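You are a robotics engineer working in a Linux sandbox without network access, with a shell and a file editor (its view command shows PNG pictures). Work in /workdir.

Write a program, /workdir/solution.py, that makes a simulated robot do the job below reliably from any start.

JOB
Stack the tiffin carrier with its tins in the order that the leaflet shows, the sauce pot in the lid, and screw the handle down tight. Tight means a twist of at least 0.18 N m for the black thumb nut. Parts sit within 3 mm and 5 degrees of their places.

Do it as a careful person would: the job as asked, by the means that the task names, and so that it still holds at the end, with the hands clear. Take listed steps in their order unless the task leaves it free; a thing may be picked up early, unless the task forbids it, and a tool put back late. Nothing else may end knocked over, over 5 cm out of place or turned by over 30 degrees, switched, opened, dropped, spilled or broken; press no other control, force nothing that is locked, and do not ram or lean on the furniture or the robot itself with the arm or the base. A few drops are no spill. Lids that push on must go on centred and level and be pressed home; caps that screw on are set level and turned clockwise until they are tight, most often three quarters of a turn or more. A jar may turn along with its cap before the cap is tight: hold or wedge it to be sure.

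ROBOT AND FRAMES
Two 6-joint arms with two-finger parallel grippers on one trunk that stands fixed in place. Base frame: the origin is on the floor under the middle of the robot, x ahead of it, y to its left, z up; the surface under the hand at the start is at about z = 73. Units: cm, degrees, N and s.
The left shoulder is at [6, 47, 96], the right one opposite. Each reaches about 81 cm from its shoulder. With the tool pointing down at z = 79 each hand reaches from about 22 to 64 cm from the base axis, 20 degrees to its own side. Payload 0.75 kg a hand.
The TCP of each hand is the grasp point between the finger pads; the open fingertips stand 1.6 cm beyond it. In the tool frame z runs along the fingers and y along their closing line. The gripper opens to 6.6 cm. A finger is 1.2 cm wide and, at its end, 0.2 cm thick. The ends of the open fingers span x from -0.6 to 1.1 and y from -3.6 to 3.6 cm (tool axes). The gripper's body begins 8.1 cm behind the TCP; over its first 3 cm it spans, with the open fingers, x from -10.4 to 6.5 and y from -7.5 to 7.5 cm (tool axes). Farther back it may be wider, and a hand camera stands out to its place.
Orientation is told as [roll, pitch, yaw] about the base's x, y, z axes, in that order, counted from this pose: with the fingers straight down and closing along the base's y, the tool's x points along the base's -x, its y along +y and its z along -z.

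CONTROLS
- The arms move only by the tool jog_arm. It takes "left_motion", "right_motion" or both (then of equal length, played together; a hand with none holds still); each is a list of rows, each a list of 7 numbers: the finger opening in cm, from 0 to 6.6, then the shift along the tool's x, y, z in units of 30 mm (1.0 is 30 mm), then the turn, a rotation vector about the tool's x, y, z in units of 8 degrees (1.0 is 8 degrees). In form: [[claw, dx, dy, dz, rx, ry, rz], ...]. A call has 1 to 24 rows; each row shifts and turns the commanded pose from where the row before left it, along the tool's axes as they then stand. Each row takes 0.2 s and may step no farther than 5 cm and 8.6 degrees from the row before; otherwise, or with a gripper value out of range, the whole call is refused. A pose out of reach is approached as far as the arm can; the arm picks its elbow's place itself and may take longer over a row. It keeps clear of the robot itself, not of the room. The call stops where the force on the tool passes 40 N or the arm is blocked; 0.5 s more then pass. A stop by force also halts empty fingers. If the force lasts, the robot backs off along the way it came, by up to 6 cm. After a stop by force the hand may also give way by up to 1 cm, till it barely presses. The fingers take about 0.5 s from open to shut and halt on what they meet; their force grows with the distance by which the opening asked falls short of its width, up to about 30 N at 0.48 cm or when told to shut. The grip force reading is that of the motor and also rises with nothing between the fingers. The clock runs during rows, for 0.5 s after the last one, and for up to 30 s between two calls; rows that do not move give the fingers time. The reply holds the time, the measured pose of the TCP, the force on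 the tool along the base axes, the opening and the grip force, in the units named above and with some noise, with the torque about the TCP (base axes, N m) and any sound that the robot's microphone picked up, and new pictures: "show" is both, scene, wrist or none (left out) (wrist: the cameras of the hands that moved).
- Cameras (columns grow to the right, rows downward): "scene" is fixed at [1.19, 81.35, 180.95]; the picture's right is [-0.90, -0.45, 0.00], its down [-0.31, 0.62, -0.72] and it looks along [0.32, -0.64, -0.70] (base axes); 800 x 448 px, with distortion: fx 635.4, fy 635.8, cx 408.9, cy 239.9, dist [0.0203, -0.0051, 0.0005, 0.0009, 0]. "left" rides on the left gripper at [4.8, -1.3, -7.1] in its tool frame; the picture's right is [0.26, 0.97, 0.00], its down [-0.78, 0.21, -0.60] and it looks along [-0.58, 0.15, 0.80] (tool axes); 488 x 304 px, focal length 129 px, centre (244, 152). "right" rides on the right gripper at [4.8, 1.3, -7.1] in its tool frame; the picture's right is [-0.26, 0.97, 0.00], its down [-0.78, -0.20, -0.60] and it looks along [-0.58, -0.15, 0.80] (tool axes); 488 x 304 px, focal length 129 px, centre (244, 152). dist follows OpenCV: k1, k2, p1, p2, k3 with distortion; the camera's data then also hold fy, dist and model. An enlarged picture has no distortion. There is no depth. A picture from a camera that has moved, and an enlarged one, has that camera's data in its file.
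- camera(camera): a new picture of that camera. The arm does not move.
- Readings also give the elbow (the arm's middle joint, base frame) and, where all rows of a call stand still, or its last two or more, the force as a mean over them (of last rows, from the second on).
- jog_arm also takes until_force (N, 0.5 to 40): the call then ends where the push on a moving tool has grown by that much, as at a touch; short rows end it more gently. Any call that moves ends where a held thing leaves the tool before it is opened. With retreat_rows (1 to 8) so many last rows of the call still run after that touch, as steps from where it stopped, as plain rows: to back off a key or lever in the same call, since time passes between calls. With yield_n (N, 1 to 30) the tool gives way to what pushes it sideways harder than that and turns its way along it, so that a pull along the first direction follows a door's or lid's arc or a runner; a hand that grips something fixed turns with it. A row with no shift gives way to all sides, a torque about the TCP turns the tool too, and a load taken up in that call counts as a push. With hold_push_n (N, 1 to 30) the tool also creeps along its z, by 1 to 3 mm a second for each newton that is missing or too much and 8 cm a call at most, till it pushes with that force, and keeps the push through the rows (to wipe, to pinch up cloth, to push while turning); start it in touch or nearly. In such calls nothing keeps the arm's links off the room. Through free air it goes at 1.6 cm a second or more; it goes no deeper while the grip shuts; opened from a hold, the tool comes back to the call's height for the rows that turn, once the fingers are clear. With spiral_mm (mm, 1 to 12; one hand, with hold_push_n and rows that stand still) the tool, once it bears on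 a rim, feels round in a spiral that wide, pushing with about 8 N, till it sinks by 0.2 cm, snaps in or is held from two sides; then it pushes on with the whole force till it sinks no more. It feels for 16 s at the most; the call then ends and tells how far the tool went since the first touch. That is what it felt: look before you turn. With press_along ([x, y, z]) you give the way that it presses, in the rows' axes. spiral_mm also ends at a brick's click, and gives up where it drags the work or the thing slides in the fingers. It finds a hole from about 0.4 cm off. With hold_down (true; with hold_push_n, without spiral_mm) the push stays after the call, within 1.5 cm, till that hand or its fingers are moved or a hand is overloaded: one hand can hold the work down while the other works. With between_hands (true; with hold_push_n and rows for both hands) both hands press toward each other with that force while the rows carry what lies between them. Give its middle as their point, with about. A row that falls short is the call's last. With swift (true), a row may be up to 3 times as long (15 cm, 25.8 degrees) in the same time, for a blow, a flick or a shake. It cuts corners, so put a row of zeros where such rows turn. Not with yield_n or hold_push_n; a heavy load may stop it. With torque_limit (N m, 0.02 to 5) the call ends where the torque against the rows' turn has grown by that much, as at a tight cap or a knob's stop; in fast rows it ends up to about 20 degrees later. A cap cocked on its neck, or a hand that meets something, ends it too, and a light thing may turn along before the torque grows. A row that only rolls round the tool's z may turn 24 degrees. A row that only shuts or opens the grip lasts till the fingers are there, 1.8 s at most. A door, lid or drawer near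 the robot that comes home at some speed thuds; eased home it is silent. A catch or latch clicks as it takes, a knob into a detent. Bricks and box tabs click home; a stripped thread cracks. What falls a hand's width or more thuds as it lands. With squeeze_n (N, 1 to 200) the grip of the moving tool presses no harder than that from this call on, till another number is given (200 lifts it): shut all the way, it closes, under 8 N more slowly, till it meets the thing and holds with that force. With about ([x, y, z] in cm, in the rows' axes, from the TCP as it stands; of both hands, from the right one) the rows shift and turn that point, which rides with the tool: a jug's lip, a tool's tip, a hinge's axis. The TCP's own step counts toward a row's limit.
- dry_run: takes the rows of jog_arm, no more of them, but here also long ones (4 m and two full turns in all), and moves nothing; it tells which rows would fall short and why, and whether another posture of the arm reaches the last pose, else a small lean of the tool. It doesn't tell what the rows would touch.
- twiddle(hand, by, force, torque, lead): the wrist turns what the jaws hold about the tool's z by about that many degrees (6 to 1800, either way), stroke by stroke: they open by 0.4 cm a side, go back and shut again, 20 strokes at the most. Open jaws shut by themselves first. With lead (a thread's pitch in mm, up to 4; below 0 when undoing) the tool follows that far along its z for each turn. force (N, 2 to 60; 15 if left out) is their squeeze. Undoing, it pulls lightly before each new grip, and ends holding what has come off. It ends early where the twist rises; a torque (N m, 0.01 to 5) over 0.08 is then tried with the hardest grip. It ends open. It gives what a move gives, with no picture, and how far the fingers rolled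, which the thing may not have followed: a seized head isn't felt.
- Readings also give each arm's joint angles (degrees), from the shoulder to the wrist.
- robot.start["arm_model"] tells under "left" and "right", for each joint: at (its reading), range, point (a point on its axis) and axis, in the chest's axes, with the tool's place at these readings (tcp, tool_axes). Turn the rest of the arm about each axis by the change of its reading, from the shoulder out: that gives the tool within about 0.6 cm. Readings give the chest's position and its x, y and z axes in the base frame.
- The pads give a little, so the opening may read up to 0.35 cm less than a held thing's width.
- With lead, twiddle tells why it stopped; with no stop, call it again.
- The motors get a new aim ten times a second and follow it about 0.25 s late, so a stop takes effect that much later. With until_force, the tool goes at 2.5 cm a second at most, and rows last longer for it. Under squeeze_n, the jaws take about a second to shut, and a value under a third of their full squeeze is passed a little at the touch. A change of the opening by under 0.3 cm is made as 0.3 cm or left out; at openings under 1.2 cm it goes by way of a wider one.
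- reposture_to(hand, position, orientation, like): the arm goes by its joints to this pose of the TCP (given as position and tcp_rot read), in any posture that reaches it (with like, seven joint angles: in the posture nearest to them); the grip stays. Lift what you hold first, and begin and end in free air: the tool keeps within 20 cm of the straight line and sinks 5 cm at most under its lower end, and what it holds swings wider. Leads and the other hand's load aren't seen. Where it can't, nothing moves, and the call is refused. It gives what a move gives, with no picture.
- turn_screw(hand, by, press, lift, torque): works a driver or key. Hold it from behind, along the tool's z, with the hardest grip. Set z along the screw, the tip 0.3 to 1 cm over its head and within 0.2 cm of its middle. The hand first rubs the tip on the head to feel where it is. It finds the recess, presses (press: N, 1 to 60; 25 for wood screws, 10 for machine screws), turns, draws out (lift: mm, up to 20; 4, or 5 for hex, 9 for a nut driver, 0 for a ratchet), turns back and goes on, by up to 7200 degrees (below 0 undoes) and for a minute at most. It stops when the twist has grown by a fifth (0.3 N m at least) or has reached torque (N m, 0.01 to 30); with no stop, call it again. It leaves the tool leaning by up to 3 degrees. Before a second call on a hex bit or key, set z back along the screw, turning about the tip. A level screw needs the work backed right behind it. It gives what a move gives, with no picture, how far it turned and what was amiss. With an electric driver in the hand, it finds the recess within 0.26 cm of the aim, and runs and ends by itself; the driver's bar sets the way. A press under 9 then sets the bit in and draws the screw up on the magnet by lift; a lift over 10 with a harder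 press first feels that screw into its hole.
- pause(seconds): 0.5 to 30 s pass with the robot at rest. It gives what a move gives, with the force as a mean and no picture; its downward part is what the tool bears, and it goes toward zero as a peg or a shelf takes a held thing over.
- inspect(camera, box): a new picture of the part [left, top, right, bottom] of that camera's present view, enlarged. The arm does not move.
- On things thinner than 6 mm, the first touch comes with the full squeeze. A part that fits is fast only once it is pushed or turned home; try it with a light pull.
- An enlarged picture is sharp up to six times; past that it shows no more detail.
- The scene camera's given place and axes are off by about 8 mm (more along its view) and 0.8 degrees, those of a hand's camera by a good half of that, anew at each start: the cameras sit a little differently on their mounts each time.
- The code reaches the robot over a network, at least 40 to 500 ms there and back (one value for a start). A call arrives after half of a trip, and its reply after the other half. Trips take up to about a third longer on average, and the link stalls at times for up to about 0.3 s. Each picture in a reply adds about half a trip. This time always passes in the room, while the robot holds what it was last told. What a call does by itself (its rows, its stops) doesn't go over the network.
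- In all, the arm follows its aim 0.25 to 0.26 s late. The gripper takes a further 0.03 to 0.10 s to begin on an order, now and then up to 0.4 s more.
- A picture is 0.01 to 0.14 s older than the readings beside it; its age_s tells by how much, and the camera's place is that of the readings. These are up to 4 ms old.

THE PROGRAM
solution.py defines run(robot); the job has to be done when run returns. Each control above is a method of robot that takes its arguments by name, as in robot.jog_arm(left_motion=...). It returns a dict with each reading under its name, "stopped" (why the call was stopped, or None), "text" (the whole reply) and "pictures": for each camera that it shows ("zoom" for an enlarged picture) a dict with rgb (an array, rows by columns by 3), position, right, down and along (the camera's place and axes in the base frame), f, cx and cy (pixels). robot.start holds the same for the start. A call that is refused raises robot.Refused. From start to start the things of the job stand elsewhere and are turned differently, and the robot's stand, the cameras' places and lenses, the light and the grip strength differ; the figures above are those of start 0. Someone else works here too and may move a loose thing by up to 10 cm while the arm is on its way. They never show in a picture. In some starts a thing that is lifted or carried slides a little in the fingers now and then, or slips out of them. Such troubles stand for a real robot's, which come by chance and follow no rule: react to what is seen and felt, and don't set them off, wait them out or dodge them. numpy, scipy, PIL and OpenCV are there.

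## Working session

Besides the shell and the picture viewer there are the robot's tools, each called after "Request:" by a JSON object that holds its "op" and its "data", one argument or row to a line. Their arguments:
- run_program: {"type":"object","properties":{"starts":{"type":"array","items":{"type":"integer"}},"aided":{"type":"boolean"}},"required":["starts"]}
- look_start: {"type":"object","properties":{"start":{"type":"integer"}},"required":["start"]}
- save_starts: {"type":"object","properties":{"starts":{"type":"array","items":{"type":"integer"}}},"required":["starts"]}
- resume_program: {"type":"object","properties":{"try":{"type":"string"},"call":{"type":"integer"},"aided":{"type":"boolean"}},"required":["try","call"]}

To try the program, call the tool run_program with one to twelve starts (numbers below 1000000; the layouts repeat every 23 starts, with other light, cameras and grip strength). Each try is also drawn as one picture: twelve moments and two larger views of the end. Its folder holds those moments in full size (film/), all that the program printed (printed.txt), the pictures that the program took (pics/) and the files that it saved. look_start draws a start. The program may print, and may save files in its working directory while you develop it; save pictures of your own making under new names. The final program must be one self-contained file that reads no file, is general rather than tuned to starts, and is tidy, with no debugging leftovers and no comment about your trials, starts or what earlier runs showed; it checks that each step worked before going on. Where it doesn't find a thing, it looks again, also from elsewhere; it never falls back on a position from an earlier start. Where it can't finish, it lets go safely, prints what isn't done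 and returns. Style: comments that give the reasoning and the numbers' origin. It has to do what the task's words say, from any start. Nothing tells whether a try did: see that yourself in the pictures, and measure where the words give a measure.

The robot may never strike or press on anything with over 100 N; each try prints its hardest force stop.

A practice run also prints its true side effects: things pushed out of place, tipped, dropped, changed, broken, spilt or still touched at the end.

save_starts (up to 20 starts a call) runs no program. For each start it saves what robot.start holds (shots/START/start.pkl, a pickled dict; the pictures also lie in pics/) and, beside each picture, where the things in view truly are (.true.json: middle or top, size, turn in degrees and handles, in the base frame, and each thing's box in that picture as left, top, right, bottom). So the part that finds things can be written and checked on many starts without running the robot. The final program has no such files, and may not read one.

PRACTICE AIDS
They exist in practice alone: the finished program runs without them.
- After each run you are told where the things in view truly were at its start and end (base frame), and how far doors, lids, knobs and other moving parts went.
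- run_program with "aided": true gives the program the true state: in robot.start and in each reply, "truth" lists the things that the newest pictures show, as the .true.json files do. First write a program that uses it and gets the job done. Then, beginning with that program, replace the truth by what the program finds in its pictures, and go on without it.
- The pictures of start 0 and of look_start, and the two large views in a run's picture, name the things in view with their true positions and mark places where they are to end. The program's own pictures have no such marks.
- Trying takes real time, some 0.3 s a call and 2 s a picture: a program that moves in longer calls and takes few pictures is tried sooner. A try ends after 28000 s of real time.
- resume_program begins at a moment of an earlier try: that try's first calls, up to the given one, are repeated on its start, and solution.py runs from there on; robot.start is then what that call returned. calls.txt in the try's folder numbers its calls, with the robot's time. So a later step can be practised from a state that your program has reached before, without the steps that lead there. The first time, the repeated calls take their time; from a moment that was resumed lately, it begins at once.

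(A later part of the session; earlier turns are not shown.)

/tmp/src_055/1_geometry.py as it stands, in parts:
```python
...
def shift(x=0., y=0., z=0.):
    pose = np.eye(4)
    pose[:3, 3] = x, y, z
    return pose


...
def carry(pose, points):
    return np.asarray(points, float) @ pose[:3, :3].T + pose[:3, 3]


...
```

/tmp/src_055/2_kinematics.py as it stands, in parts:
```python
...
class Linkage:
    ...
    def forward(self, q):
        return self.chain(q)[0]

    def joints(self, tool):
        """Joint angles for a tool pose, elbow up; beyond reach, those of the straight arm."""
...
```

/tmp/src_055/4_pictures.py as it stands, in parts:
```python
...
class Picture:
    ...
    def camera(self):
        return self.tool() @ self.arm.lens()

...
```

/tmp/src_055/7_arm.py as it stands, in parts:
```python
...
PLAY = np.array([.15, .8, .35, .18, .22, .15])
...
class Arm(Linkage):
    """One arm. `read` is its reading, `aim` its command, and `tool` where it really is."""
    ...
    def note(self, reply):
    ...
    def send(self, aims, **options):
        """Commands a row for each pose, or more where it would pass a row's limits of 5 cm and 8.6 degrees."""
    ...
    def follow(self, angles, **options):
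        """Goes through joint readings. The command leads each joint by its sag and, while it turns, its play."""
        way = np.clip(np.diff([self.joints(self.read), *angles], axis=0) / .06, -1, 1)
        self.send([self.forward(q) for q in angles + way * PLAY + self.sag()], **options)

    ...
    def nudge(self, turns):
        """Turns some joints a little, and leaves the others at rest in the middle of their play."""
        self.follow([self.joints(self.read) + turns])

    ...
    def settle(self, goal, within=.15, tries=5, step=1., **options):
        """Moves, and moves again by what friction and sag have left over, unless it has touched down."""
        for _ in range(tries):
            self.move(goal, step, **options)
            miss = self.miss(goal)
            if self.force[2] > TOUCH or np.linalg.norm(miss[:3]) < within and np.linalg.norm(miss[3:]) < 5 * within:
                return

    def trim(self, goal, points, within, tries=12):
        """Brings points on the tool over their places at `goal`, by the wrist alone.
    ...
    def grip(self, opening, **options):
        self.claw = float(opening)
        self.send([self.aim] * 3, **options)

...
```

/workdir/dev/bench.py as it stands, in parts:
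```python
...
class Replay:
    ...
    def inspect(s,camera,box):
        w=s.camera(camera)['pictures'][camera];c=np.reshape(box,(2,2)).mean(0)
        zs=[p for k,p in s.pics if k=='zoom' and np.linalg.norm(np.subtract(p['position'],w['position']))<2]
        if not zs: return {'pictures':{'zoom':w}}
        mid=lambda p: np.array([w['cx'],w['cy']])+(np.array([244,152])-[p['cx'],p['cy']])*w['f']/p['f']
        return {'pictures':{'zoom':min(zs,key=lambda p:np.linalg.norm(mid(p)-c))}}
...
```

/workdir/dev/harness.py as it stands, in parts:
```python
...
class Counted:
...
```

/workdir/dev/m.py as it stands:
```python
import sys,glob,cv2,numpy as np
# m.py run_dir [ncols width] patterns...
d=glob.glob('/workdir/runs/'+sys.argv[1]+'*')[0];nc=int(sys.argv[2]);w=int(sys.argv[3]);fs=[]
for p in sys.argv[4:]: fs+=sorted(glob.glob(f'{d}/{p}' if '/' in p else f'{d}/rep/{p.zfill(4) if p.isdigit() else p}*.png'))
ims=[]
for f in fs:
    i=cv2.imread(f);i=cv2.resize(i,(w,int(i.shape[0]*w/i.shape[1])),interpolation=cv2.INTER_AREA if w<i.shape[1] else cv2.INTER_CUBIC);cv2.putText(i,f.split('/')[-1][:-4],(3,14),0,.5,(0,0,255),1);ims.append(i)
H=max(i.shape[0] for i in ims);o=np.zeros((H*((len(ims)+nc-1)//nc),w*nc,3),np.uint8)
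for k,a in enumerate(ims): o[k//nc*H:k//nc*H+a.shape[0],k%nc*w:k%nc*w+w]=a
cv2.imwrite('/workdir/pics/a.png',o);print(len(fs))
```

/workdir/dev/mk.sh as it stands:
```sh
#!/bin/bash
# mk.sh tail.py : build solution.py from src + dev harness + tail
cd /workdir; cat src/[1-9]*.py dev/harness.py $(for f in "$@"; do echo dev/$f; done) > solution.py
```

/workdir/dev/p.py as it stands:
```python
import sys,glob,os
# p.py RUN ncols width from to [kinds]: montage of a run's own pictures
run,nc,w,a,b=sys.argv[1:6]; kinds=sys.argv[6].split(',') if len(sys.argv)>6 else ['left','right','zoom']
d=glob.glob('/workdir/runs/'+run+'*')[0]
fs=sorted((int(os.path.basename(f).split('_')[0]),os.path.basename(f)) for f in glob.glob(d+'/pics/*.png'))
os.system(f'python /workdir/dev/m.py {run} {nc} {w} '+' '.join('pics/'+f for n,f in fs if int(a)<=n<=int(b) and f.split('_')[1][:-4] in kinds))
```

View /workdir/pics/a.png

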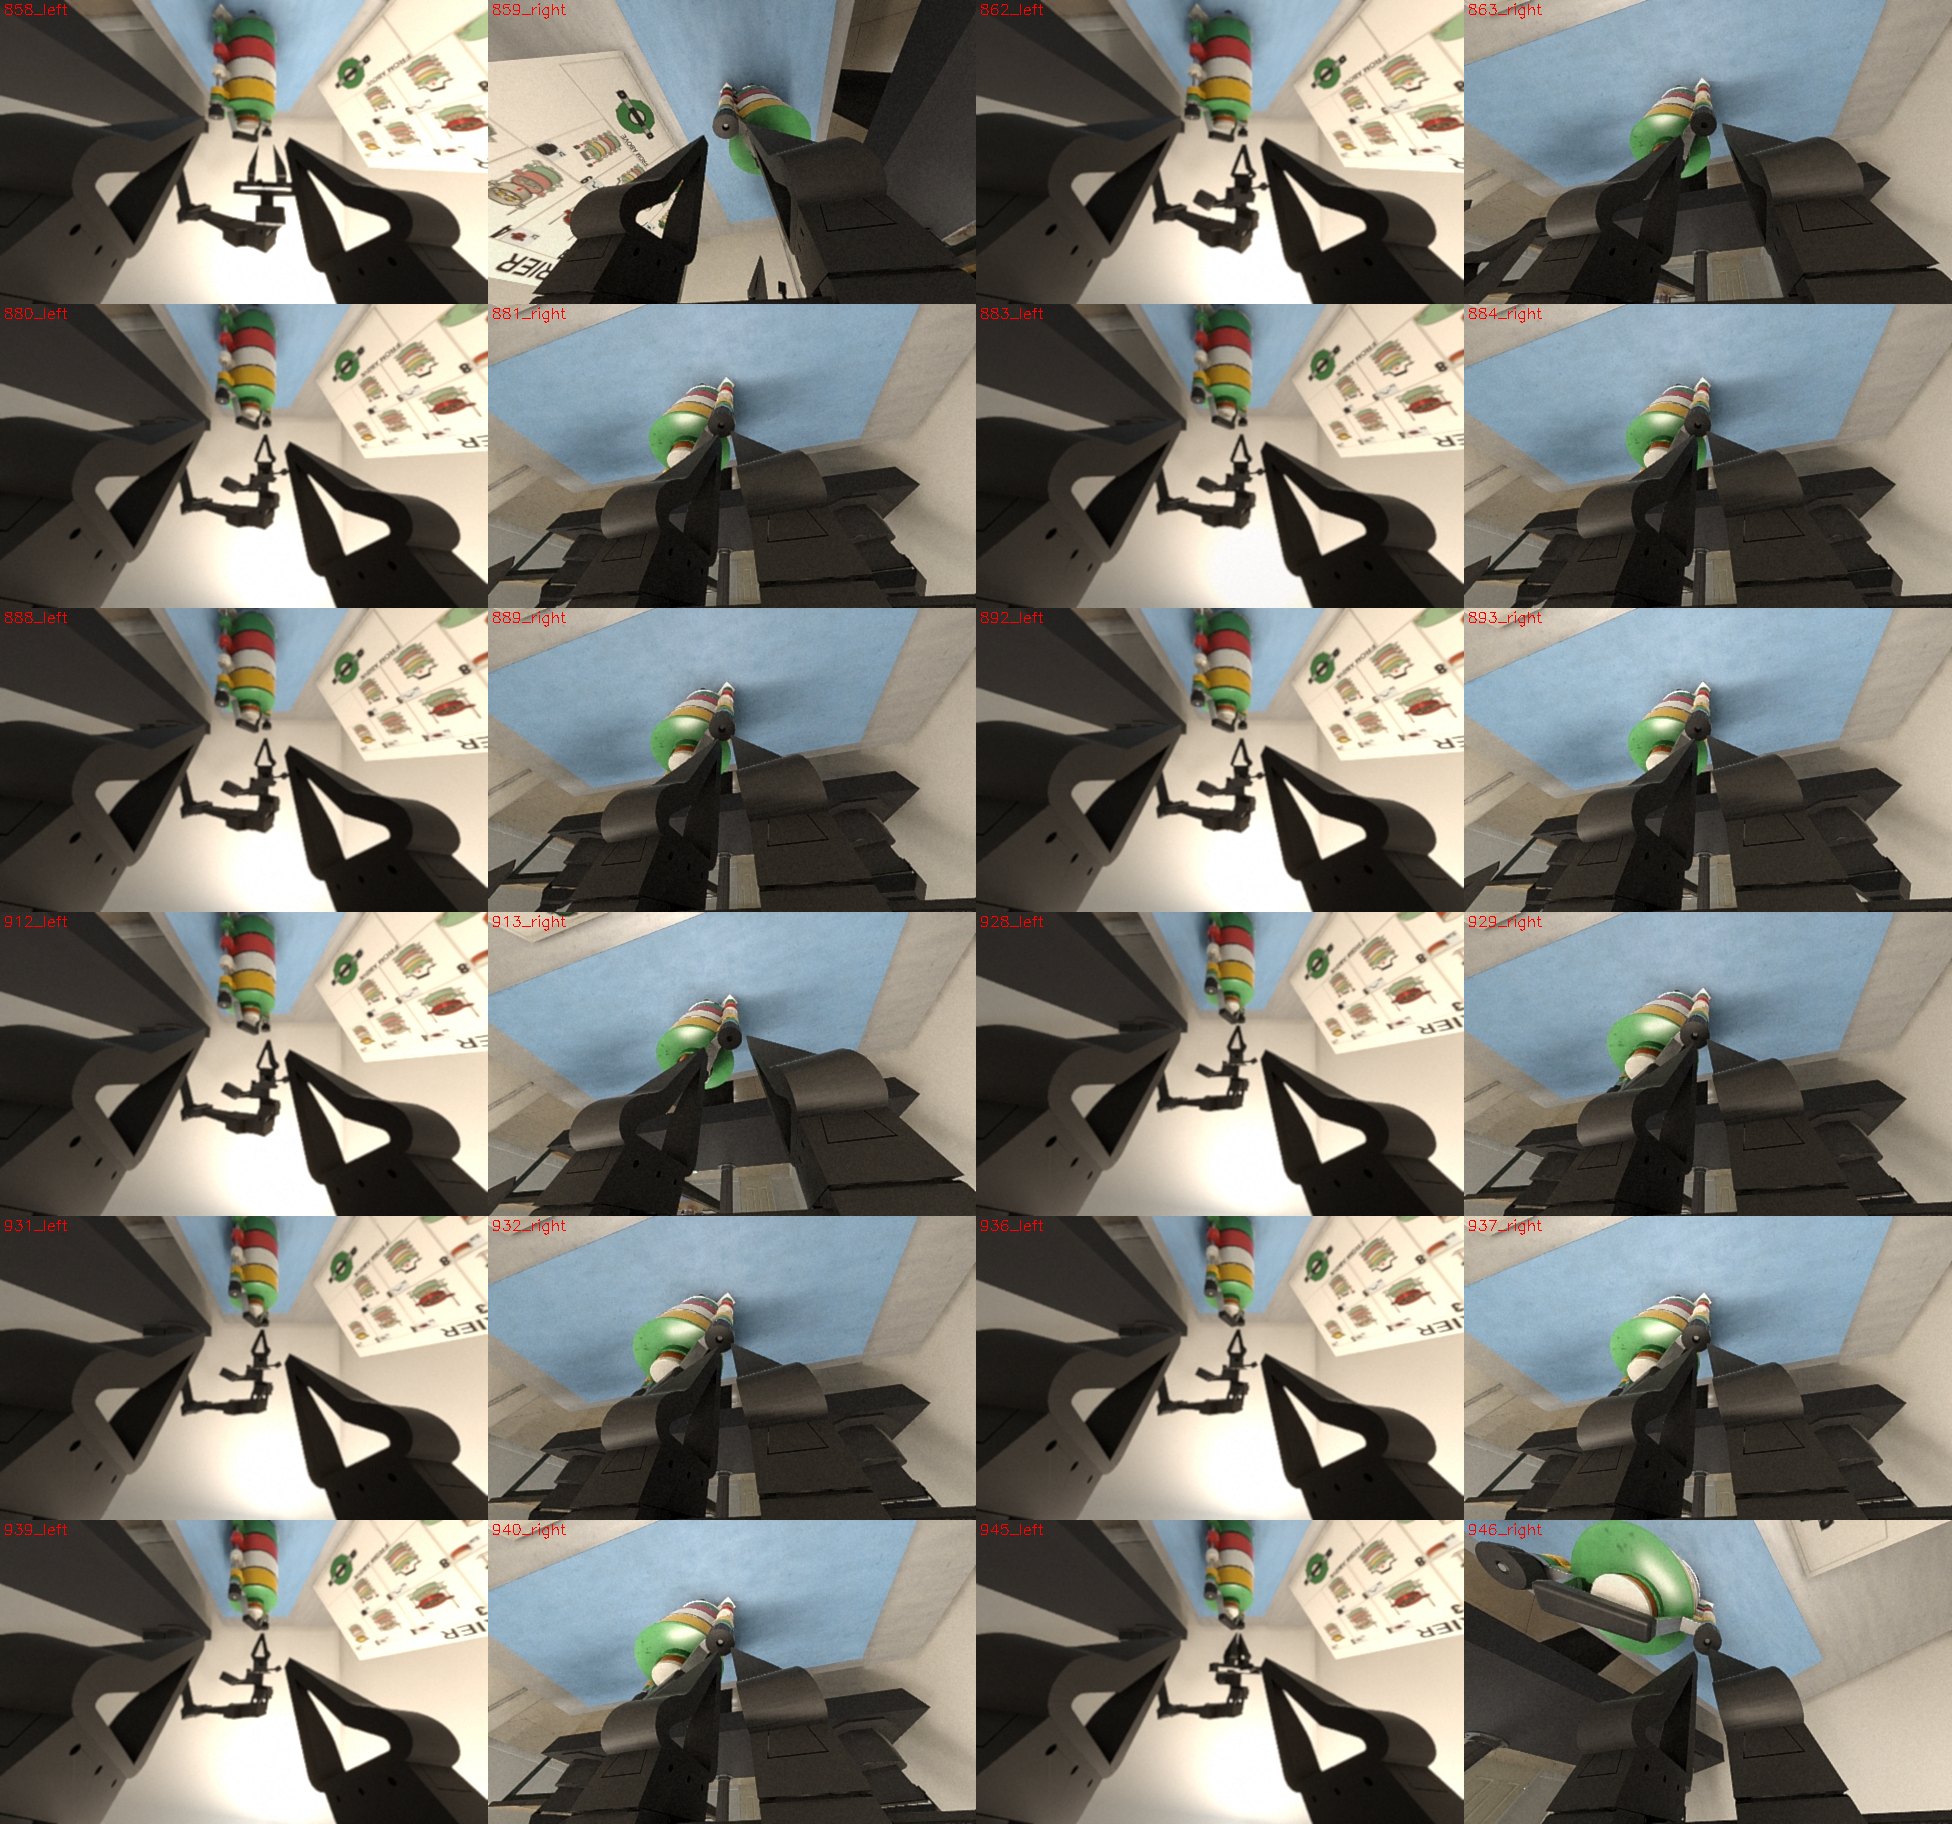

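```bash
cd /workdir && cat > solution.py <<'E'
import numpy as np
def show(r):
    print(r['text'][:1500])
    for t in r.get('truth', []) or []:
        print('  ', t)
def run(robot):
    show(robot.start)
    r = robot.camera(camera='left'); show(r)
    r = robot.camera(camera='right')
    robot.inspect(camera='left', box=[160, 70, 322, 171])
    robot.inspect(camera='right', box=[160, 90, 322, 191])
E
```

```text
(no output)
```

Request:
{"op": "resume_program", "data": {
  "try": "055_start133",
  "call": 572,
  "aided": true
}}

```text
start 133: the program ran to its end; ended at 743 s after 4 calls; force stops 0; side effects: tiffin nut0 is still touched; picture: runs/056_start133/film.png
truly, at the start (base frame, cm): green enamel tin middle [31.1, -22.7, 75.6], turned 105.0 degrees; red enamel tin middle [53.5, 14.2, 75.6], turned -90.0 degrees; white enamel tin middle [51.8, -27.3, 75.6], turned 24.0 degrees; yellow enamel tin middle [33.2, 13.4, 75.6], turned 131.0 degrees; carrier lid middle [56.8, 35.6, 74.6], turned 109.0 degrees; orange sauce pot middle [29.5, 33.7, 75.1], turned -93.0 degrees; carrier handle middle [51.0, -42.8, 76.4], turned 0.0 degrees; black thumb nut middle [55.6, -49.0, 74.8], turned -145.0 degrees; black thumb nut middle [28.9, -42.7, 74.8], turned -117.0 degrees; carrier frame middle [47.5, -6.3, 83.0], turned -90.0 degrees; blue prep board middle [44.5, -6.3, 73.4], turned -90.0 degrees; tiffin leaflet middle [73.5, -11.5, 86.3], turned -91.0 degrees
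truly, at the end (base frame, cm): green enamel tin middle [42.6, -13.8, 76.4], turned -57.0 degrees; red enamel tin middle [42.6, -13.8, 80.0], turned -56.0 degrees; white enamel tin middle [42.6, -13.8, 83.6], turned 123.0 degrees; yellow enamel tin middle [42.7, -13.8, 87.2], turned 124.0 degrees; carrier lid middle [42.5, -13.8, 91.5], turned -57.0 degrees; orange sauce pot middle [33.7, -13.7, 87.3], turned 35.0 degrees; carrier handle middle [32.1, -11.4, 89.4], turned 34.0 degrees; black thumb nut middle [38.5, -7.8, 93.1], turned -142.0 degrees; black thumb nut middle [28.9, -42.7, 74.8], turned -117.0 degrees; carrier frame middle [42.6, -13.8, 83.0], turned -56.0 degrees; blue prep board middle [44.5, -6.3, 73.4], turned -90.0 degrees; tiffin leaflet middle [73.5, -11.5, 86.3], turned -91.0 degrees
 -13.9, 92.4], 'size': [17.0, 2.2, 5.2], 'yaw': 124.0, 'tilt': 0, 'foot_top_z': [89.8, 95.0]}
   {'name': 'black thumb nut', 'centre': [38.5, -7.8, 93.1], 'size': [2.6, 2.6, 2.0], 'yaw': -145.0, 'tilt': 2, 'foot_top_z': [92.0, 94.1]}
   {'name': 'black thumb nut', 'centre': [28.9, -42.7, 74.8], 'size': [2.6, 2.6, 2.0], 'yaw': -117.0, 'tilt': 0, 'foot_top_z': [73.8, 75.8]}
   {'name': 'carrier frame', 'centre': [42.7, -13.9, 83.0], 'size': [17.0, 11.2, 18.5], 'yaw': -56.0, 'tilt': 0, 'foot_top_z': [73.8, 92.3]}
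   {'name': 'blue prep board', 'centre': [44.5, -6.3, 73.4], 'size': [88.0, 34.0, 0.8], 'yaw': -90.0, 'tilt': 0, 'foot_top_z': [73.0, 73.8]}
   {'name': 'tiffin leaflet', 'centre': [73.5, -11.5, 86.3], 'size': [42.0, 19.3, 26.5], 'yaw': -91.0, 'tilt': 0, 'foot_top_z': [73.0, 99.5]}
taken
   {'name': 'green enamel tin', 'centre': [42.7, -13.9, 76.4], 'size': [17.0, 11.0, 3.6], 'yaw': -56.0, 'tilt': 0, 'foot_top_z': [74.6, 78.2]}
   {'name': 'red enamel tin', 'centre': [42.7, -13.9, 80.0], 'size': [17.0, 11.0, 3.6], 'yaw': -56.0, 'tilt': 0, 'foot_top_z': [78.2, 81.8]}
   {'name': 'white enamel tin', 'centre': [42.7, -13.9, 83.6], 'size': [17.0, 11.0, 3.6], 'yaw': 124.0, 'tilt': 0, 'foot_top_z': [81.8, 85.4]}
   {'name': 'yellow enamel tin', 'centre': [42.8, -13.9, 87.2], 'size': [17.0, 11.0, 3.6], 'yaw': 124.0, 'tilt': 0, 'foot_top_z': [85.4, 89.0]}
   {'name': 'carrier lid', 'centre': [42.7, -13.9, 89.8], 'size': [17.0, 11.2, 1.6], 'yaw': -56.0, 'tilt': 0, 'foot_top_z': [89.0, 90.6]}
   {'name': 'orange sauce pot', 'centre': [42.6, -13.9, 90.7], 'size': [4.4, 4.4, 2.7], 'yaw': 128.0, 'tilt': 0, 'foot_top_z': [89.4, 92.1]}
   {'name': 'carrier handle', 'centre': [42.7, -13.9, 92.4], 'size': [17.0, 2.2, 5.2], 'yaw': 124.0, 'tilt': 0, 'foot_top_z': [89.8, 95.0]}
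   {'name': 'black thumb nut', 'centre': [38.6, -7.8, 93.1], 'size': [2.6, 2.6, 2.0], 'yaw': -145.0, 'tilt': 2, 'foot_top_z': [92.0, 94.1]}
   {'name': 'black thumb nut', 'centre': [28.9, -42.7, 74.8], 'size': [2.6, 2.6, 2.0], 'yaw': -117.0, 'tilt': 0, 'foot_top_z': [73.8, 75.8]}
   {'name': 'carrier frame', 'centre': [42.7, -13.9, 83.0], 'size': [17.0, 11.2, 18.5], 'yaw': -56.0, 'tilt': 0, 'foot_top_z': [73.8, 92.3]}
   {'name': 'blue prep board', 'centre': [44.5, -6.3, 73.4], 'size': [88.0, 34.0, 0.8], 'yaw': -90.0, 'tilt': 0, 'foot_top_z': [73.0, 73.8]}
   {'name': 'tiffin leaflet', 'centre': [73.5, -11.5, 86.3], 'size': [42.0, 19.3, 26.5], 'yaw': -91.0, 'tilt': 0, 'foot_top_z': [73.0, 99.5]}
```

```bash
cd /workdir; head -c 2500 runs/056_start133/printed.txt; cat runs/056_start133/calls.txt | tail -6; ls runs/056_start133/pics | tail -12; python dev/p.py 056_start133 2 700 1 9999
```

```text
time: 742.6
left_position: [43.54, 4.11, 97.54]
left_tcp_rot: [11.8, -47.8, -114.1]
left_ft_force: [-0.4, 0.2, -0.1]
left_ft_torque: [0.01, 0.01, 0.01]
left_finger_gap: 6.6
left_grip_force: 0.0
left_joint angles: [35.2, 29.2, 0.0, 77.4, 51.6, 59.0, -95.9]
left_elbow: [22.2, 35.58, 119.3]
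right_position: [38.55, -7.64, 94.19]
right_tcp_rot: [-1.3, 2.3, 79.7]
right_ft_force: [-2.9, -3.8, 4.0]
right_ft_torque: [0.04, 0.0, 0.0]
right_finger_gap: 2.42
right_grip_force: 25.2
right_joint angles: [51.3, 34.1, 0.0, 62.4, -2.2, 85.0, -28.3]
right_elbow: [19.6, -30.02, 117.51]
right joints allow a turn about the tool's z of: [200.0, -140.0]
chest position: [0.02, -0.01, 95.99]
chest axes: [[1.0, 0.0, 0.0], [0.0, 1.0, 0.0], [0.0, 0.0, 1.0]]
   {'name': 'green enamel tin', 'centre': [42.7, -13.9, 76.4], 'size': [17.0, 11.0, 3.6], 'yaw': -56.0, 'tilt': 0, 'foot_top_z': [74.6, 78.2]}
   {'name': 'red enamel tin', 'centre': [42.7, -13.9, 80.0], 'size': [17.0, 11.0, 3.6], 'yaw': -56.0, 'tilt': 0, 'foot_top_z': [78.2, 81.8]}
   {'name': 'white enamel tin', 'centre': [42.7, -13.9, 83.6], 'size': [17.0, 11.0, 3.6], 'yaw': 124.0, 'tilt': 0, 'foot_top_z': [81.8, 85.4]}
   {'name': 'yellow enamel tin', 'centre': [42.8, -13.9, 87.2], 'size': [17.0, 11.0, 3.6], 'yaw': 124.0, 'tilt': 0, 'foot_top_z': [85.4, 89.0]}
   {'name': 'carrier lid', 'centre': [42.7, -13.9, 89.8], 'size': [17.0, 11.2, 1.6], 'yaw': -56.0, 'tilt': 0, 'foot_top_z': [89.0, 90.6]}
   {'name': 'orange sauce pot', 'centre': [42.6, -13.9, 90.7], 'size': [4.4, 4.4, 2.7], 'yaw': 128.0, 'tilt': 0, 'foot_top_z': [89.4, 92.1]}
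   {'name': 'carrier handle', 'centre': [42.7, -13.9, 92.4], 'size': [17.0, 2.2, 5.2], 'yaw': 124.0, 'tilt': 0, 'foot_top_z': [89.8, 95.0]}
   {'name': 'black thumb nut', 'centre': [38.5, -7.8, 93.1], 'size': [2.6, 2.6, 2.0], 'yaw': -145.0, 'tilt': 2, 'foot_top_z': [92.0, 94.1]}
   {'name': 'black thumb nut', 'centre': [28.9, -42.7, 74.8], 'size': [2.6, 2.6, 2.0], 'yaw': -117.0, 'tilt': 0, 'foot_top_z': [73.8, 75.8]}
   {'name': 'carrier frame', 'centre': [42.7, -13.9, 83.0], 'size': [17.0, 11.2, 18.5], 'yaw': -56.0, 'tilt': 0, 'foot_top_z': [73.8, 92.3]}
   {'name': 'blue prep board', 'centre': [44.5, -6.3, 73.4], 'size': [88.0, 34.0, 0.8], 'yaw': -90.0, 'tilt': 0, 'foot_top_z': [73.0, 73.8]}
   {'name': 'tiffin leaflet', 'centre': [73.5, -11.5, 86.3], 'size': [42.0, 19.3, 26.5], 'yaw': -91.0, 'tilt': 0, 'foot_top_z': [73.0, 99.5]}
taken
   {'name': 'green enamel tin', 'centre': [42.7, -13.9, 76.4571 741.8 s jog_arm
572 742.6 s jog_arm
573 742.7 s camera
574 742.9 s camera
575 743.0 s inspect
576 743.2 s inspect
623_left.json
623_left.png
624_right.json
624_right.png
625_zoom.json
625_zoom.png
626_zoom.json
626_zoom.png
4
```

View /workdir/pics/a.png

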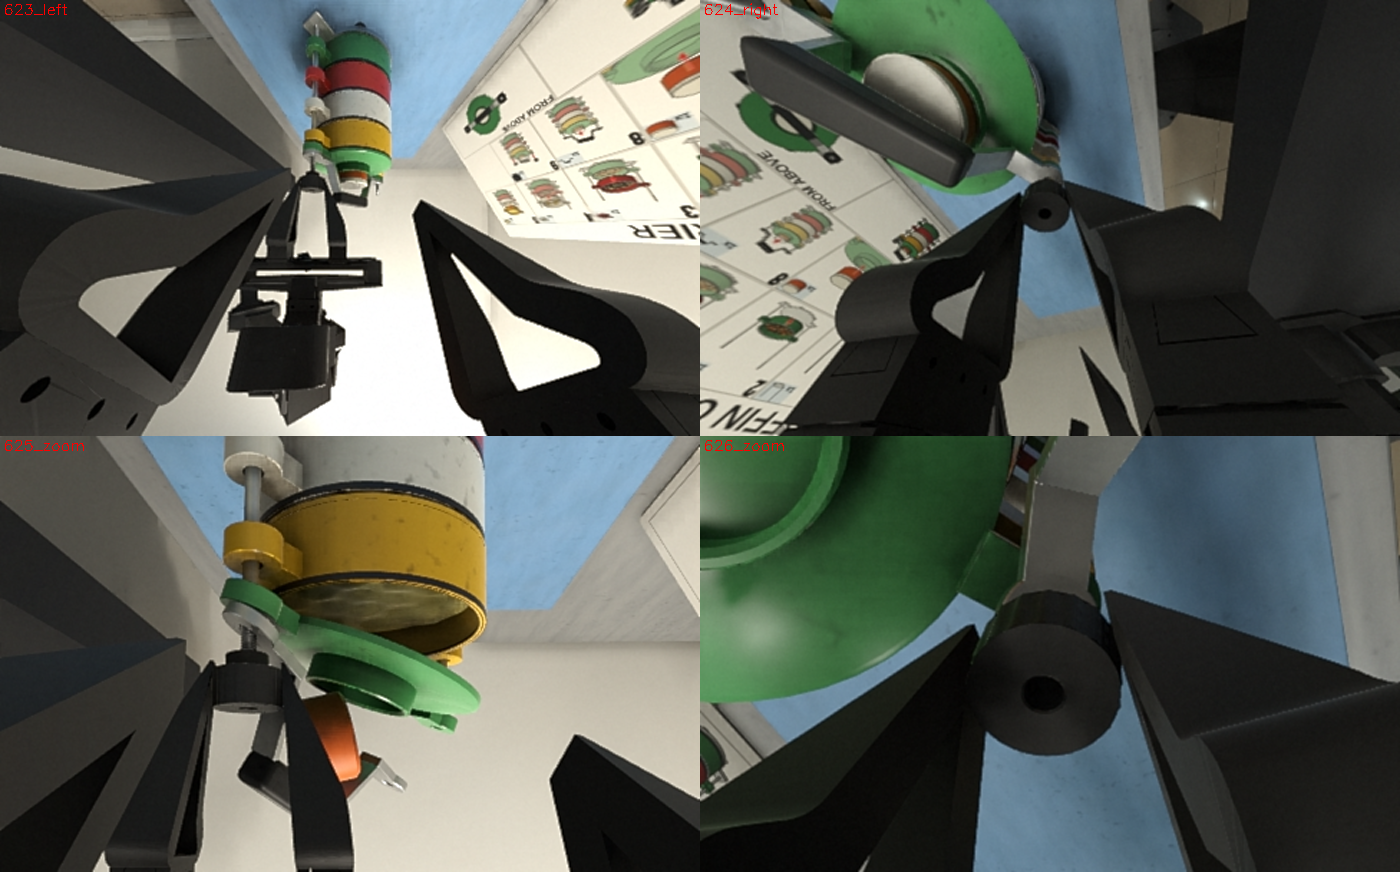

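```bash
cd /workdir && cat > dev/x0.py <<'E'
def fake_arm(robot):
    rb = Counted(robot, 0)
    st = dict(robot.start); st['arm_model'] = {'right': {'point': [0, [6, -47, 0]]}}
    st['pictures'] = rb.camera(camera='right')['pictures']
    rb.start = st
    arm = Arm(rb, 'right'); arm.claw = 0
    return rb, arm
def state(rb):
    tr = rb.camera(camera='left')['truth']
    out = {}
    for t in tr:
        n = t['name']
        if n in ('carrier lid', 'orange sauce pot', 'carrier handle', 'carrier frame') or (n == 'black thumb nut' and t['centre'][2] > 80):
            out[n.split()[-1]] = (*t['centre'], t['yaw'], t['tilt'])
    return out
def hopped(s): return not all(k in s for k in ('handle','pot','lid')) or s['handle'][4] > 2 or abs(s['handle'][2]-92.4) > .25 or abs(s['pot'][2]-90.7) > .25 or abs(s['lid'][2]-89.8) > .25
E
cat > dev/x1.py <<'E'
def run(robot):
    rb, arm = fake_arm(robot)
    print(arm.read[:3,3], arm.force, state(rb))
    arm.note(rb.pause(seconds=3)); s0 = state(rb); print('waited', arm.read[:3,3], arm.force, s0)
    rng = np.random.default_rng(1)
    top = arm.joints(arm.read)
    for i in range(25):
        arm.nudge([0, 1.3, 0, 0, 0, 0]); a = arm.read[:3,3].copy(); f = arm.force
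        arm.note(rb.pause(seconds=1)); s = state(rb)
        print(i, 'down', a, f, arm.read[:3,3], arm.force, s['nut'], s['frame'] if 'frame' in s else '', s.get('handle'), s.get('pot'), [l for l in rb.last['text'].split('\n') if 'sound' in l])
        if hopped(s): print('HOP', s); return
        arm.follow([top + [0, 0, 0, 0, 0, 0]])
        arm.note(rb.pause(seconds=.5))
        print('   up', arm.read[:3,3], arm.force)
E
bash dev/mk.sh x0.py x1.py
```

```text
(no output)
```

Request:
{"op": "resume_program", "data": {
  "try": "055_start133",
  "call": 571,
  "aided": true
}}

```text
start 133: the program ran to its end; ended at 749 s after 7 calls; force stops 0; side effects: tiffin nut0 is still touched; picture: runs/057_start133/film.png
truly, at the start (base frame, cm): green enamel tin middle [31.1, -22.7, 75.6], turned 105.0 degrees; red enamel tin middle [53.5, 14.2, 75.6], turned -90.0 degrees; white enamel tin middle [51.8, -27.3, 75.6], turned 24.0 degrees; yellow enamel tin middle [33.2, 13.4, 75.6], turned 131.0 degrees; carrier lid middle [56.8, 35.6, 74.6], turned 109.0 degrees; orange sauce pot middle [29.5, 33.7, 75.1], turned -93.0 degrees; carrier handle middle [51.0, -42.8, 76.4], turned 0.0 degrees; black thumb nut middle [55.6, -49.0, 74.8], turned -145.0 degrees; black thumb nut middle [28.9, -42.7, 74.8], turned -117.0 degrees; carrier frame middle [47.5, -6.3, 83.0], turned -90.0 degrees; blue prep board middle [44.5, -6.3, 73.4], turned -90.0 degrees; tiffin leaflet middle [73.5, -11.5, 86.3], turned -91.0 degrees
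truly, at the end (base frame, cm): green enamel tin middle [42.7, -13.9, 76.4], turned -56.0 degrees; red enamel tin middle [42.7, -13.9, 80.0], turned -56.0 degrees; white enamel tin middle [42.7, -13.9, 83.6], turned 124.0 degrees; yellow enamel tin middle [42.8, -13.9, 87.2], turned 124.0 degrees; carrier lid middle [42.8, -13.9, 89.8], turned -56.0 degrees; orange sauce pot middle [42.9, -13.9, 90.7], turned 130.0 degrees; carrier handle middle [42.3, -14.3, 92.6], turned 124.0 degrees; black thumb nut middle [38.6, -7.8, 92.6], turned -145.0 degrees; black thumb nut middle [28.9, -42.7, 74.8], turned -117.0 degrees; carrier frame middle [42.7, -13.9, 83.0], turned -56.0 degrees; blue prep board middle [44.5, -6.3, 73.4], turned -90.0 degrees; tiffin leaflet middle [73.5, -11.5, 86.3], turned -91.0 degrees
[38.48 -7.69 94.93] [-1.6 -2.2 -1.5] {'lid': (42.7, -13.9, 89.8, -56.0, 0), 'pot': (42.6, -13.9, 90.7, 128.0, 0), 'handle': (42.7, -13.9, 92.4, 124.0, 0), 'nut': (38.5, -7.8, 93.8, -145.0, 1), 'frame': (42.7, -13.9, 83.0, -56.0, 0)}
waited [38.49 -7.63 95.01] [-2.3 -3.  -2.3] {'lid': (42.7, -13.9, 89.8, -56.0, 0), 'pot': (42.6, -13.9, 90.7, 128.0, 0), 'handle': (42.7, -13.9, 92.4, 124.0, 0), 'nut': (38.5, -7.8, 93.9, -145.0, 1), 'frame': (42.7, -13.9, 83.0, -56.0, 0)}
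0 down [38.54 -7.6  93.86] [-3.3 -3.1  0.3] [38.53 -7.57 93.73] [-3.3 -4.4 -0.8] (38.6, -7.8, 92.6, -145.0, 2) (42.7, -13.9, 83.0, -56.0, 0) (42.3, -14.3, 92.6, 124.0, 15) (42.9, -13.9, 90.7, 130.0, 0) []
HOP {'lid': (42.8, -13.9, 89.8, -56.0, 0), 'pot': (42.9, -13.9, 90.7, 130.0, 0), 'handle': (42.3, -14.3, 92.6, 124.0, 15), 'nut': (38.6, -7.8, 92.6, -145.0, 2), 'frame': (42.7, -13.9, 83.0, -56.0, 0)}
```

```bash
cd /workdir; cut -c1-330 runs/057_start133/printed.txt
```

```text
[38.48 -7.69 94.93] [-1.6 -2.2 -1.5] {'lid': (42.7, -13.9, 89.8, -56.0, 0), 'pot': (42.6, -13.9, 90.7, 128.0, 0), 'handle': (42.7, -13.9, 92.4, 124.0, 0), 'nut': (38.5, -7.8, 93.8, -145.0, 1), 'frame': (42.7, -13.9, 83.0, -56.0, 0)}
waited [38.49 -7.63 95.01] [-2.3 -3.  -2.3] {'lid': (42.7, -13.9, 89.8, -56.0, 0), 'pot': (42.6, -13.9, 90.7, 128.0, 0), 'handle': (42.7, -13.9, 92.4, 124.0, 0), 'nut': (38.5, -7.8, 93.9, -145.0, 1), 'frame': (42.7, -13.9, 83.0, -56.0, 0)}
0 down [38.54 -7.6  93.86] [-3.3 -3.1  0.3] [38.53 -7.57 93.73] [-3.3 -4.4 -0.8] (38.6, -7.8, 92.6, -145.0, 2) (42.7, -13.9, 83.0, -56.0, 0) (42.3, -14.3, 92.6, 124.0, 15) (42.9, -13.9, 90.7, 130.0, 0) []
HOP {'lid': (42.8, -13.9, 89.8, -56.0, 0), 'pot': (42.9, -13.9, 90.7, 130.0, 0), 'handle': (42.3, -14.3, 92.6, 124.0, 15), 'nut': (38.6, -7.8, 92.6, -145.0, 2), 'frame': (42.7, -13.9, 83.0, -56.0, 0)}
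```

```bash
cd /workdir && cat > dev/x1.py <<'E'
def run(robot):
    rb, arm = fake_arm(robot)
    print(arm.read[:3,3], arm.force, state(rb))
    arm.play[1] = -PLAY[1]*0
    for i in range(26):
        q = arm.joints(arm.aim); arm.send([arm.forward(q + [0, .12, 0, 0, 0, 0])])
        s = state(rb)
        print(i, arm.read[:3,3], arm.force, arm.reply['right_ft_torque'], arm.gap, s['nut'], s.get('frame'), s.get('handle'), s.get('pot'), [l for l in rb.last['text'].split('\n') if 'sound' in l])
        if s['nut'][2] < 93.6: rb.inspect(camera='left', box=[180, 105, 261, 156])
        if hopped(s): print('HOP', s); return
        if s['nut'][2] < 92: return
E
bash dev/mk.sh x0.py x1.py
```

```text
(no output)
```

Request:
{"op": "resume_program", "data": {
  "try": "055_start133",
  "call": 571,
  "aided": true
}}

```text
start 133: the program ran to its end; ended at 768 s after 67 calls; force stops 0; side effects: tiffin nut0 is still touched; picture: runs/058_start133/film.png
truly, at the start (base frame, cm): green enamel tin middle [31.1, -22.7, 75.6], turned 105.0 degrees; red enamel tin middle [53.5, 14.2, 75.6], turned -90.0 degrees; white enamel tin middle [51.8, -27.3, 75.6], turned 24.0 degrees; yellow enamel tin middle [33.2, 13.4, 75.6], turned 131.0 degrees; carrier lid middle [56.8, 35.6, 74.6], turned 109.0 degrees; orange sauce pot middle [29.5, 33.7, 75.1], turned -93.0 degrees; carrier handle middle [51.0, -42.8, 76.4], turned 0.0 degrees; black thumb nut middle [55.6, -49.0, 74.8], turned -145.0 degrees; black thumb nut middle [28.9, -42.7, 74.8], turned -117.0 degrees; carrier frame middle [47.5, -6.3, 83.0], turned -90.0 degrees; blue prep board middle [44.5, -6.3, 73.4], turned -90.0 degrees; tiffin leaflet middle [73.5, -11.5, 86.3], turned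 -91.0 degrees
truly, at the end (base frame, cm): green enamel tin middle [42.7, -13.9, 76.4], turned -56.0 degrees; red enamel tin middle [42.7, -13.9, 80.0], turned -56.0 degrees; white enamel tin middle [42.7, -13.8, 83.6], turned 124.0 degrees; yellow enamel tin middle [42.7, -13.8, 87.2], turned 124.0 degrees; carrier lid middle [42.8, -13.8, 89.8], turned -56.0 degrees; orange sauce pot middle [42.7, -13.9, 90.7], turned 133.0 degrees; carrier handle middle [42.7, -13.8, 92.4], turned 124.0 degrees; black thumb nut middle [38.6, -7.7, 91.8], turned -145.0 degrees; black thumb nut middle [28.9, -42.7, 74.8], turned -117.0 degrees; carrier frame middle [42.7, -13.8, 83.0], turned -56.0 degrees; blue prep board middle [44.5, -6.3, 73.4], turned -90.0 degrees; tiffin leaflet middle [73.5, -11.5, 86.3], turned -91.0 degrees
2.4, 124.0, 0) (42.6, -13.9, 90.7, 128.0, 0) []
11 [38.57 -7.56 94.22] [-3.5 -5.4 -1. ] [0.17, -0.08, -0.02] 2.42 (38.6, -7.8, 93.0, -145.0, 2) (42.7, -13.9, 83.0, -56.0, 0) (42.7, -13.9, 92.4, 124.0, 0) (42.6, -13.9, 90.7, 128.0, 0) []
12 [38.56 -7.6  94.14] [-3.5 -4.1 -0.2] [0.05, -0.02, -0.05] 2.42 (38.6, -7.8, 93.0, -145.0, 2) (42.7, -13.9, 83.0, -56.0, 0) (42.7, -13.9, 92.4, 124.0, 0) (42.6, -13.9, 90.7, 128.0, 0) []
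13 [38.57 -7.59 94.13] [-2.3 -3.3  0.4] [-0.03, 0.1, -0.02] 2.42 (38.6, -7.8, 93.0, -145.0, 2) (42.7, -13.9, 83.0, -56.0, 0) (42.7, -13.9, 92.4, 124.0, 0) (42.6, -13.9, 90.7, 128.0, 0) []
14 [38.61 -7.53 94.09] [-1.2 -0.4  1.4] [-0.12, 0.09, -0.02] 2.42 (38.6, -7.7, 93.0, -145.0, 2) (42.7, -13.9, 83.0, -56.0, 0) (42.7, -13.9, 92.4, 124.0, 0) (42.6, -13.9, 90.7, 128.0, 0) []
15 [38.61 -7.54 93.84] [-3.8 -5.1 -1.1] [0.15, -0.06, -0.01] 2.42 (38.6, -7.7, 92.7, -145.0, 2) (42.7, -13.9, 83.0, -56.0, 0) (42.7, -13.9, 92.4, 124.0, 0) (42.6, -13.9, 90.7, 128.0, 0) []
16 [38.61 -7.54 93.83] [-0.9 -1.6  0. ] [-0.07, 0.06, 0.01] 2.42 (38.6, -7.7, 92.7, -145.0, 2) (42.7, -13.9, 83.0, -56.0, 0) (42.7, -13.9, 92.4, 124.0, 0) (42.6, -13.9, 90.7, 128.0, 0) []
17 [38.61 -7.55 93.6 ] [-3.3 -3.4 -1. ] [0.21, -0.06, 0.01] 2.42 (38.6, -7.7, 92.5, -145.0, 2) (42.7, -13.9, 83.0, -56.0, 0) (42.7, -13.9, 92.4, 124.0, 0) (42.6, -13.9, 90.7, 128.0, 0) []
18 [38.61 -7.55 93.59] [-2.  -2.8  0.5] [0.08, -0.04, 0.02] 2.42 (38.6, -7.7, 92.5, -145.0, 2) (42.7, -13.9, 83.0, -56.0, 0) (42.7, -13.9, 92.4, 124.0, 0) (42.6, -13.9, 90.7, 128.0, 0) []
19 [38.61 -7.55 93.57] [-0.4 -1.5  0.9] [-0.05, 0.03, -0.01] 2.42 (38.6, -7.7, 92.5, -145.0, 2) (42.7, -13.9, 83.0, -56.0, 0) (42.7, -13.9, 92.4, 124.0, 0) (42.6, -13.9, 90.7, 128.0, 0) []
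20 [38.58 -7.57 93.38] [-3.1 -4.3 -0.6] [0.17, -0.07, 0.01] 2.42 (38.6, -7.7, 92.3, -145.0, 3) (42.7, -13.9, 83.0, -56.0, 0) (42.7, -13.9, 92.4, 124.0, 0) (42.6, -13.9, 90.7, 128.0, 0) []
21 [38.58 -7.57 93.33] [-0.5 -1.4  1.3] [-0.06, 0.08, -0.03] 2.42 (38.6, -7.8, 92.2, -145.0, 3) (42.7, -13.9, 83.0, -56.0, 0) (42.7, -13.9, 92.4, 124.0, 0) (42.6, -13.9, 90.7, 128.0, 0) []
22 [38.54 -7.57 93.15] [-2.6 -3.5 -0.5] [0.1, -0.03, -0.01] 2.42 (38.6, -7.7, 92.1, -145.0, 2) (42.7, -13.8, 83.0, -56.0, 0) (42.8, -13.8, 92.4, 124.0, 0) (42.7, -13.9, 90.7, 133.0, 0) []
23 [38.57 -7.56 92.99] [-2.9 -3.6  0.5] [-0.01, -0.09, -0.05] 2.42 (38.6, -7.7, 91.8, -145.0, 0) (42.7, -13.8, 83.0, -56.0, 0) (42.7, -13.8, 92.4, 124.0, 0) (42.7, -13.9, 90.7, 133.0, 0) []
```

```bash
cd /workdir; cut -c1-330 runs/058_start133/printed.txt; python dev/m.py 058_start133 4 480 'rep/*zoom.png'
```

```text
[38.48 -7.69 94.93] [-1.6 -2.2 -1.5] {'lid': (42.7, -13.9, 89.8, -56.0, 0), 'pot': (42.6, -13.9, 90.7, 128.0, 0), 'handle': (42.7, -13.9, 92.4, 124.0, 0), 'nut': (38.5, -7.8, 93.8, -145.0, 1), 'frame': (42.7, -13.9, 83.0, -56.0, 0)}
0 [38.49 -7.68 94.95] [-1.9 -2.9 -0.6] [-0.03, 0.09, 0.01] 2.42 (38.5, -7.8, 93.8, -145.0, 1) (42.7, -13.9, 83.0, -56.0, 0) (42.7, -13.9, 92.4, 124.0, 0) (42.6, -13.9, 90.7, 128.0, 0) []
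1 [38.51 -7.66 94.96] [-0.4 -1.5  0.5] [-0.1, 0.17, 0.0] 2.42 (38.5, -7.8, 93.8, -145.0, 1) (42.7, -13.9, 83.0, -56.0, 0) (42.7, -13.9, 92.4, 124.0, 0) (42.6, -13.9, 90.7, 128.0, 0) []
2 [38.52 -7.62 94.98] [-1.2 -1.4 -1.5] [-0.1, 0.15, -0.01] 2.42 (38.5, -7.8, 93.8, -145.0, 1) (42.7, -13.9, 83.0, -56.0, 0) (42.7, -13.9, 92.4, 124.0, 0) (42.6, -13.9, 90.7, 128.0, 0) []
3 [38.53 -7.63 94.99] [-5.  -6.7 -2.4] [0.15, -0.05, 0.0] 2.42 (38.6, -7.8, 93.9, -145.0, 1) (42.7, -13.9, 83.0, -56.0, 0) (42.7, -13.9, 92.4, 124.0, 0) (42.6, -13.9, 90.7, 128.0, 0) []
4 [38.54 -7.63 95.  ] [-3.5 -4.2 -1.1] [0.12, 0.01, 0.02] 2.42 (38.6, -7.8, 93.9, -145.0, 1) (42.7, -13.9, 83.0, -56.0, 0) (42.7, -13.9, 92.4, 124.0, 0) (42.6, -13.9, 90.7, 128.0, 0) []
5 [38.54 -7.62 94.99] [-2.8 -3.4  1. ] [-0.05, 0.13, 0.03] 2.42 (38.6, -7.8, 93.9, -145.0, 1) (42.7, -13.9, 83.0, -56.0, 0) (42.7, -13.9, 92.4, 124.0, 0) (42.6, -13.9, 90.7, 128.0, 0) []
6 [38.56 -7.6  94.97] [-2.  -2.6  1.1] [-0.09, 0.14, -0.01] 2.42 (38.6, -7.7, 93.8, -145.0, 1) (42.7, -13.9, 83.0, -56.0, 0) (42.7, -13.9, 92.4, 124.0, 0) (42.6, -13.9, 90.7, 128.0, 0) []
7 [38.55 -7.62 94.6 ] [-5.9 -6.8 -1.7] [0.13, -0.06, -0.03] 2.42 (38.6, -7.8, 93.5, -145.0, 2) (42.7, -13.9, 83.0, -56.0, 0) (42.7, -13.9, 92.4, 124.0, 0) (42.6, -13.9, 90.7, 128.0, 0) []
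8 [38.55 -7.61 94.6 ] [-3.8 -4.8  0. ] [0.05, -0.01, -0.04] 2.42 (38.6, -7.8, 93.5, -145.0, 2) (42.7, -13.9, 83.0, -56.0, 0) (42.7, -13.9, 92.4, 124.0, 0) (42.6, -13.9, 90.7, 128.0, 0) []
9 [38.57 -7.58 94.6 ] [-2.3 -1.   1.1] [-0.12, 0.14, -0.03] 2.42 (38.6, -7.7, 93.5, -145.0, 2) (42.7, -13.9, 83.0, -56.0, 0) (42.7, -13.9, 92.4, 124.0, 0) (42.6, -13.9, 90.7, 128.0, 0) []
10 [38.58 -7.58 94.58] [-0.8 -2.1  0.8] [-0.09, 0.13, -0.01] 2.42 (38.6, -7.7, 93.4, -145.0, 2) (42.7, -13.9, 83.0, -56.0, 0) (42.7, -13.9, 92.4, 124.0, 0) (42.6, -13.9, 90.7, 128.0, 0) []
11 [38.57 -7.56 94.22] [-3.5 -5.4 -1. ] [0.17, -0.08, -0.02] 2.42 (38.6, -7.8, 93.0, -145.0, 2) (42.7, -13.9, 83.0, -56.0, 0) (42.7, -13.9, 92.4, 124.0, 0) (42.6, -13.9, 90.7, 128.0, 0) []
12 [38.56 -7.6  94.14] [-3.5 -4.1 -0.2] [0.05, -0.02, -0.05] 2.42 (38.6, -7.8, 93.0, -145.0, 2) (42.7, -13.9, 83.0, -56.0, 0) (42.7, -13.9, 92.4, 124.0, 0) (42.6, -13.9, 90.7, 128.0, 0) []
13 [38.57 -7.59 94.13] [-2.3 -3.3  0.4] [-0.03, 0.1, -0.02] 2.42 (38.6, -7.8, 93.0, -145.0, 2) (42.7, -13.9, 83.0, -56.0, 0) (42.7, -13.9, 92.4, 124.0, 0) (42.6, -13.9, 90.7, 128.0, 0) []
14 [38.61 -7.53 94.09] [-1.2 -0.4  1.4] [-0.12, 0.09, -0.02] 2.42 (38.6, -7.7, 93.0, -145.0, 2) (42.7, -13.9, 83.0, -56.0, 0) (42.7, -13.9, 92.4, 124.0, 0) (42.6, -13.9, 90.7, 128.0, 0) []
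15 [38.61 -7.54 93.84] [-3.8 -5.1 -1.1] [0.15, -0.06, -0.01] 2.42 (38.6, -7.7, 92.7, -145.0, 2) (42.7, -13.9, 83.0, -56.0, 0) (42.7, -13.9, 92.4, 124.0, 0) (42.6, -13.9, 90.7, 128.0, 0) []
16 [38.61 -7.54 93.83] [-0.9 -1.6  0. ] [-0.07, 0.06, 0.01] 2.42 (38.6, -7.7, 92.7, -145.0, 2) (42.7, -13.9, 83.0, -56.0, 0) (42.7, -13.9, 92.4, 124.0, 0) (42.6, -13.9, 90.7, 128.0, 0) []
17 [38.61 -7.55 93.6 ] [-3.3 -3.4 -1. ] [0.21, -0.06, 0.01] 2.42 (38.6, -7.7, 92.5, -145.0, 2) (42.7, -13.9, 83.0, -56.0, 0) (42.7, -13.9, 92.4, 124.0, 0) (42.6, -13.9, 90.7, 128.0, 0) []
18 [38.61 -7.55 93.59] [-2.  -2.8  0.5] [0.08, -0.04, 0.02] 2.42 (38.6, -7.7, 92.5, -145.0, 2) (42.7, -13.9, 83.0, -56.0, 0) (42.7, -13.9, 92.4, 124.0, 0) (42.6, -13.9, 90.7, 128.0, 0) []
19 [38.61 -7.55 93.57] [-0.4 -1.5  0.9] [-0.05, 0.03, -0.01] 2.42 (38.6, -7.7, 92.5, -145.0, 2) (42.7, -13.9, 83.0, -56.0, 0) (42.7, -13.9, 92.4, 124.0, 0) (42.6, -13.9, 90.7, 128.0, 0) []
20 [38.58 -7.57 93.38] [-3.1 -4.3 -0.6] [0.17, -0.07, 0.01] 2.42 (38.6, -7.7, 92.3, -145.0, 3) (42.7, -13.9, 83.0, -56.0, 0) (42.7, -13.9, 92.4, 124.0, 0) (42.6, -13.9, 90.7, 128.0, 0) []
21 [38.58 -7.57 93.33] [-0.5 -1.4  1.3] [-0.06, 0.08, -0.03] 2.42 (38.6, -7.8, 92.2, -145.0, 3) (42.7, -13.9, 83.0, -56.0, 0) (42.7, -13.9, 92.4, 124.0, 0) (42.6, -13.9, 90.7, 128.0, 0) []
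22 [38.54 -7.57 93.15] [-2.6 -3.5 -0.5] [0.1, -0.03, -0.01] 2.42 (38.6, -7.7, 92.1, -145.0, 2) (42.7, -13.8, 83.0, -56.0, 0) (42.8, -13.8, 92.4, 124.0, 0) (42.7, -13.9, 90.7, 133.0, 0) []
23 [38.57 -7.56 92.99] [-2.9 -3.6  0.5] [-0.01, -0.09, -0.05] 2.42 (38.6, -7.7, 91.8, -145.0, 0) (42.7, -13.8, 83.0, -56.0, 0) (42.7, -13.8, 92.4, 124.0, 0) (42.7, -13.9, 90.7, 133.0, 0) []
17
```

```bash
cd /workdir && cat > dev/x1.py <<'E'
SQ, SEED = 200, 1
def run(robot):
    rb, arm = fake_arm(robot)
    goal0 = arm.tool
    arm.grip(0, squeeze_n=SQ); arm.note(rb.pause(seconds=1))
    last = state(rb); print(arm.read[:3,3], arm.force, arm.gap, rb.last.get('right_grip_force'), last)
    rng = np.random.default_rng(SEED)
    for i in range(20):
        goal = shift(*rng.normal(0, .03, 2), 0) @ goal0
        arm.settle(goal, .2); arm.trim(goal, [[0, 0, 2.]], .035)
        o = (carry(arm.tool, [0, 0, 2.]) - carry(goal0, [0, 0, 2.])) * 10
        out = []
        for step in (1.3, .6):
            arm.nudge([0, step, 0, 0, 0, 0]); f = arm.force[2]
            arm.note(rb.pause(seconds=.6)); s = state(rb)
            jolt = s.get('pot') is None or abs(s['pot'][3] - last['pot'][3]) > 1
            out.append('z%.2f f%.0f/%.0f nut %s %s' % (arm.read[2, 3], f, arm.force[2], s.get('nut'), 'JOLT %s' % (s.get('pot'),) if jolt else ''))
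            last = s
            if hopped(s): print(i, o, *out); print('HOP', s); return
        print(i, o, *out, s.get('frame'), arm.gap)
        arm.nudge([0, -2, 0, 0, 0, 0])
E
bash dev/mk.sh x0.py x1.py
```

```text
(no output)
```

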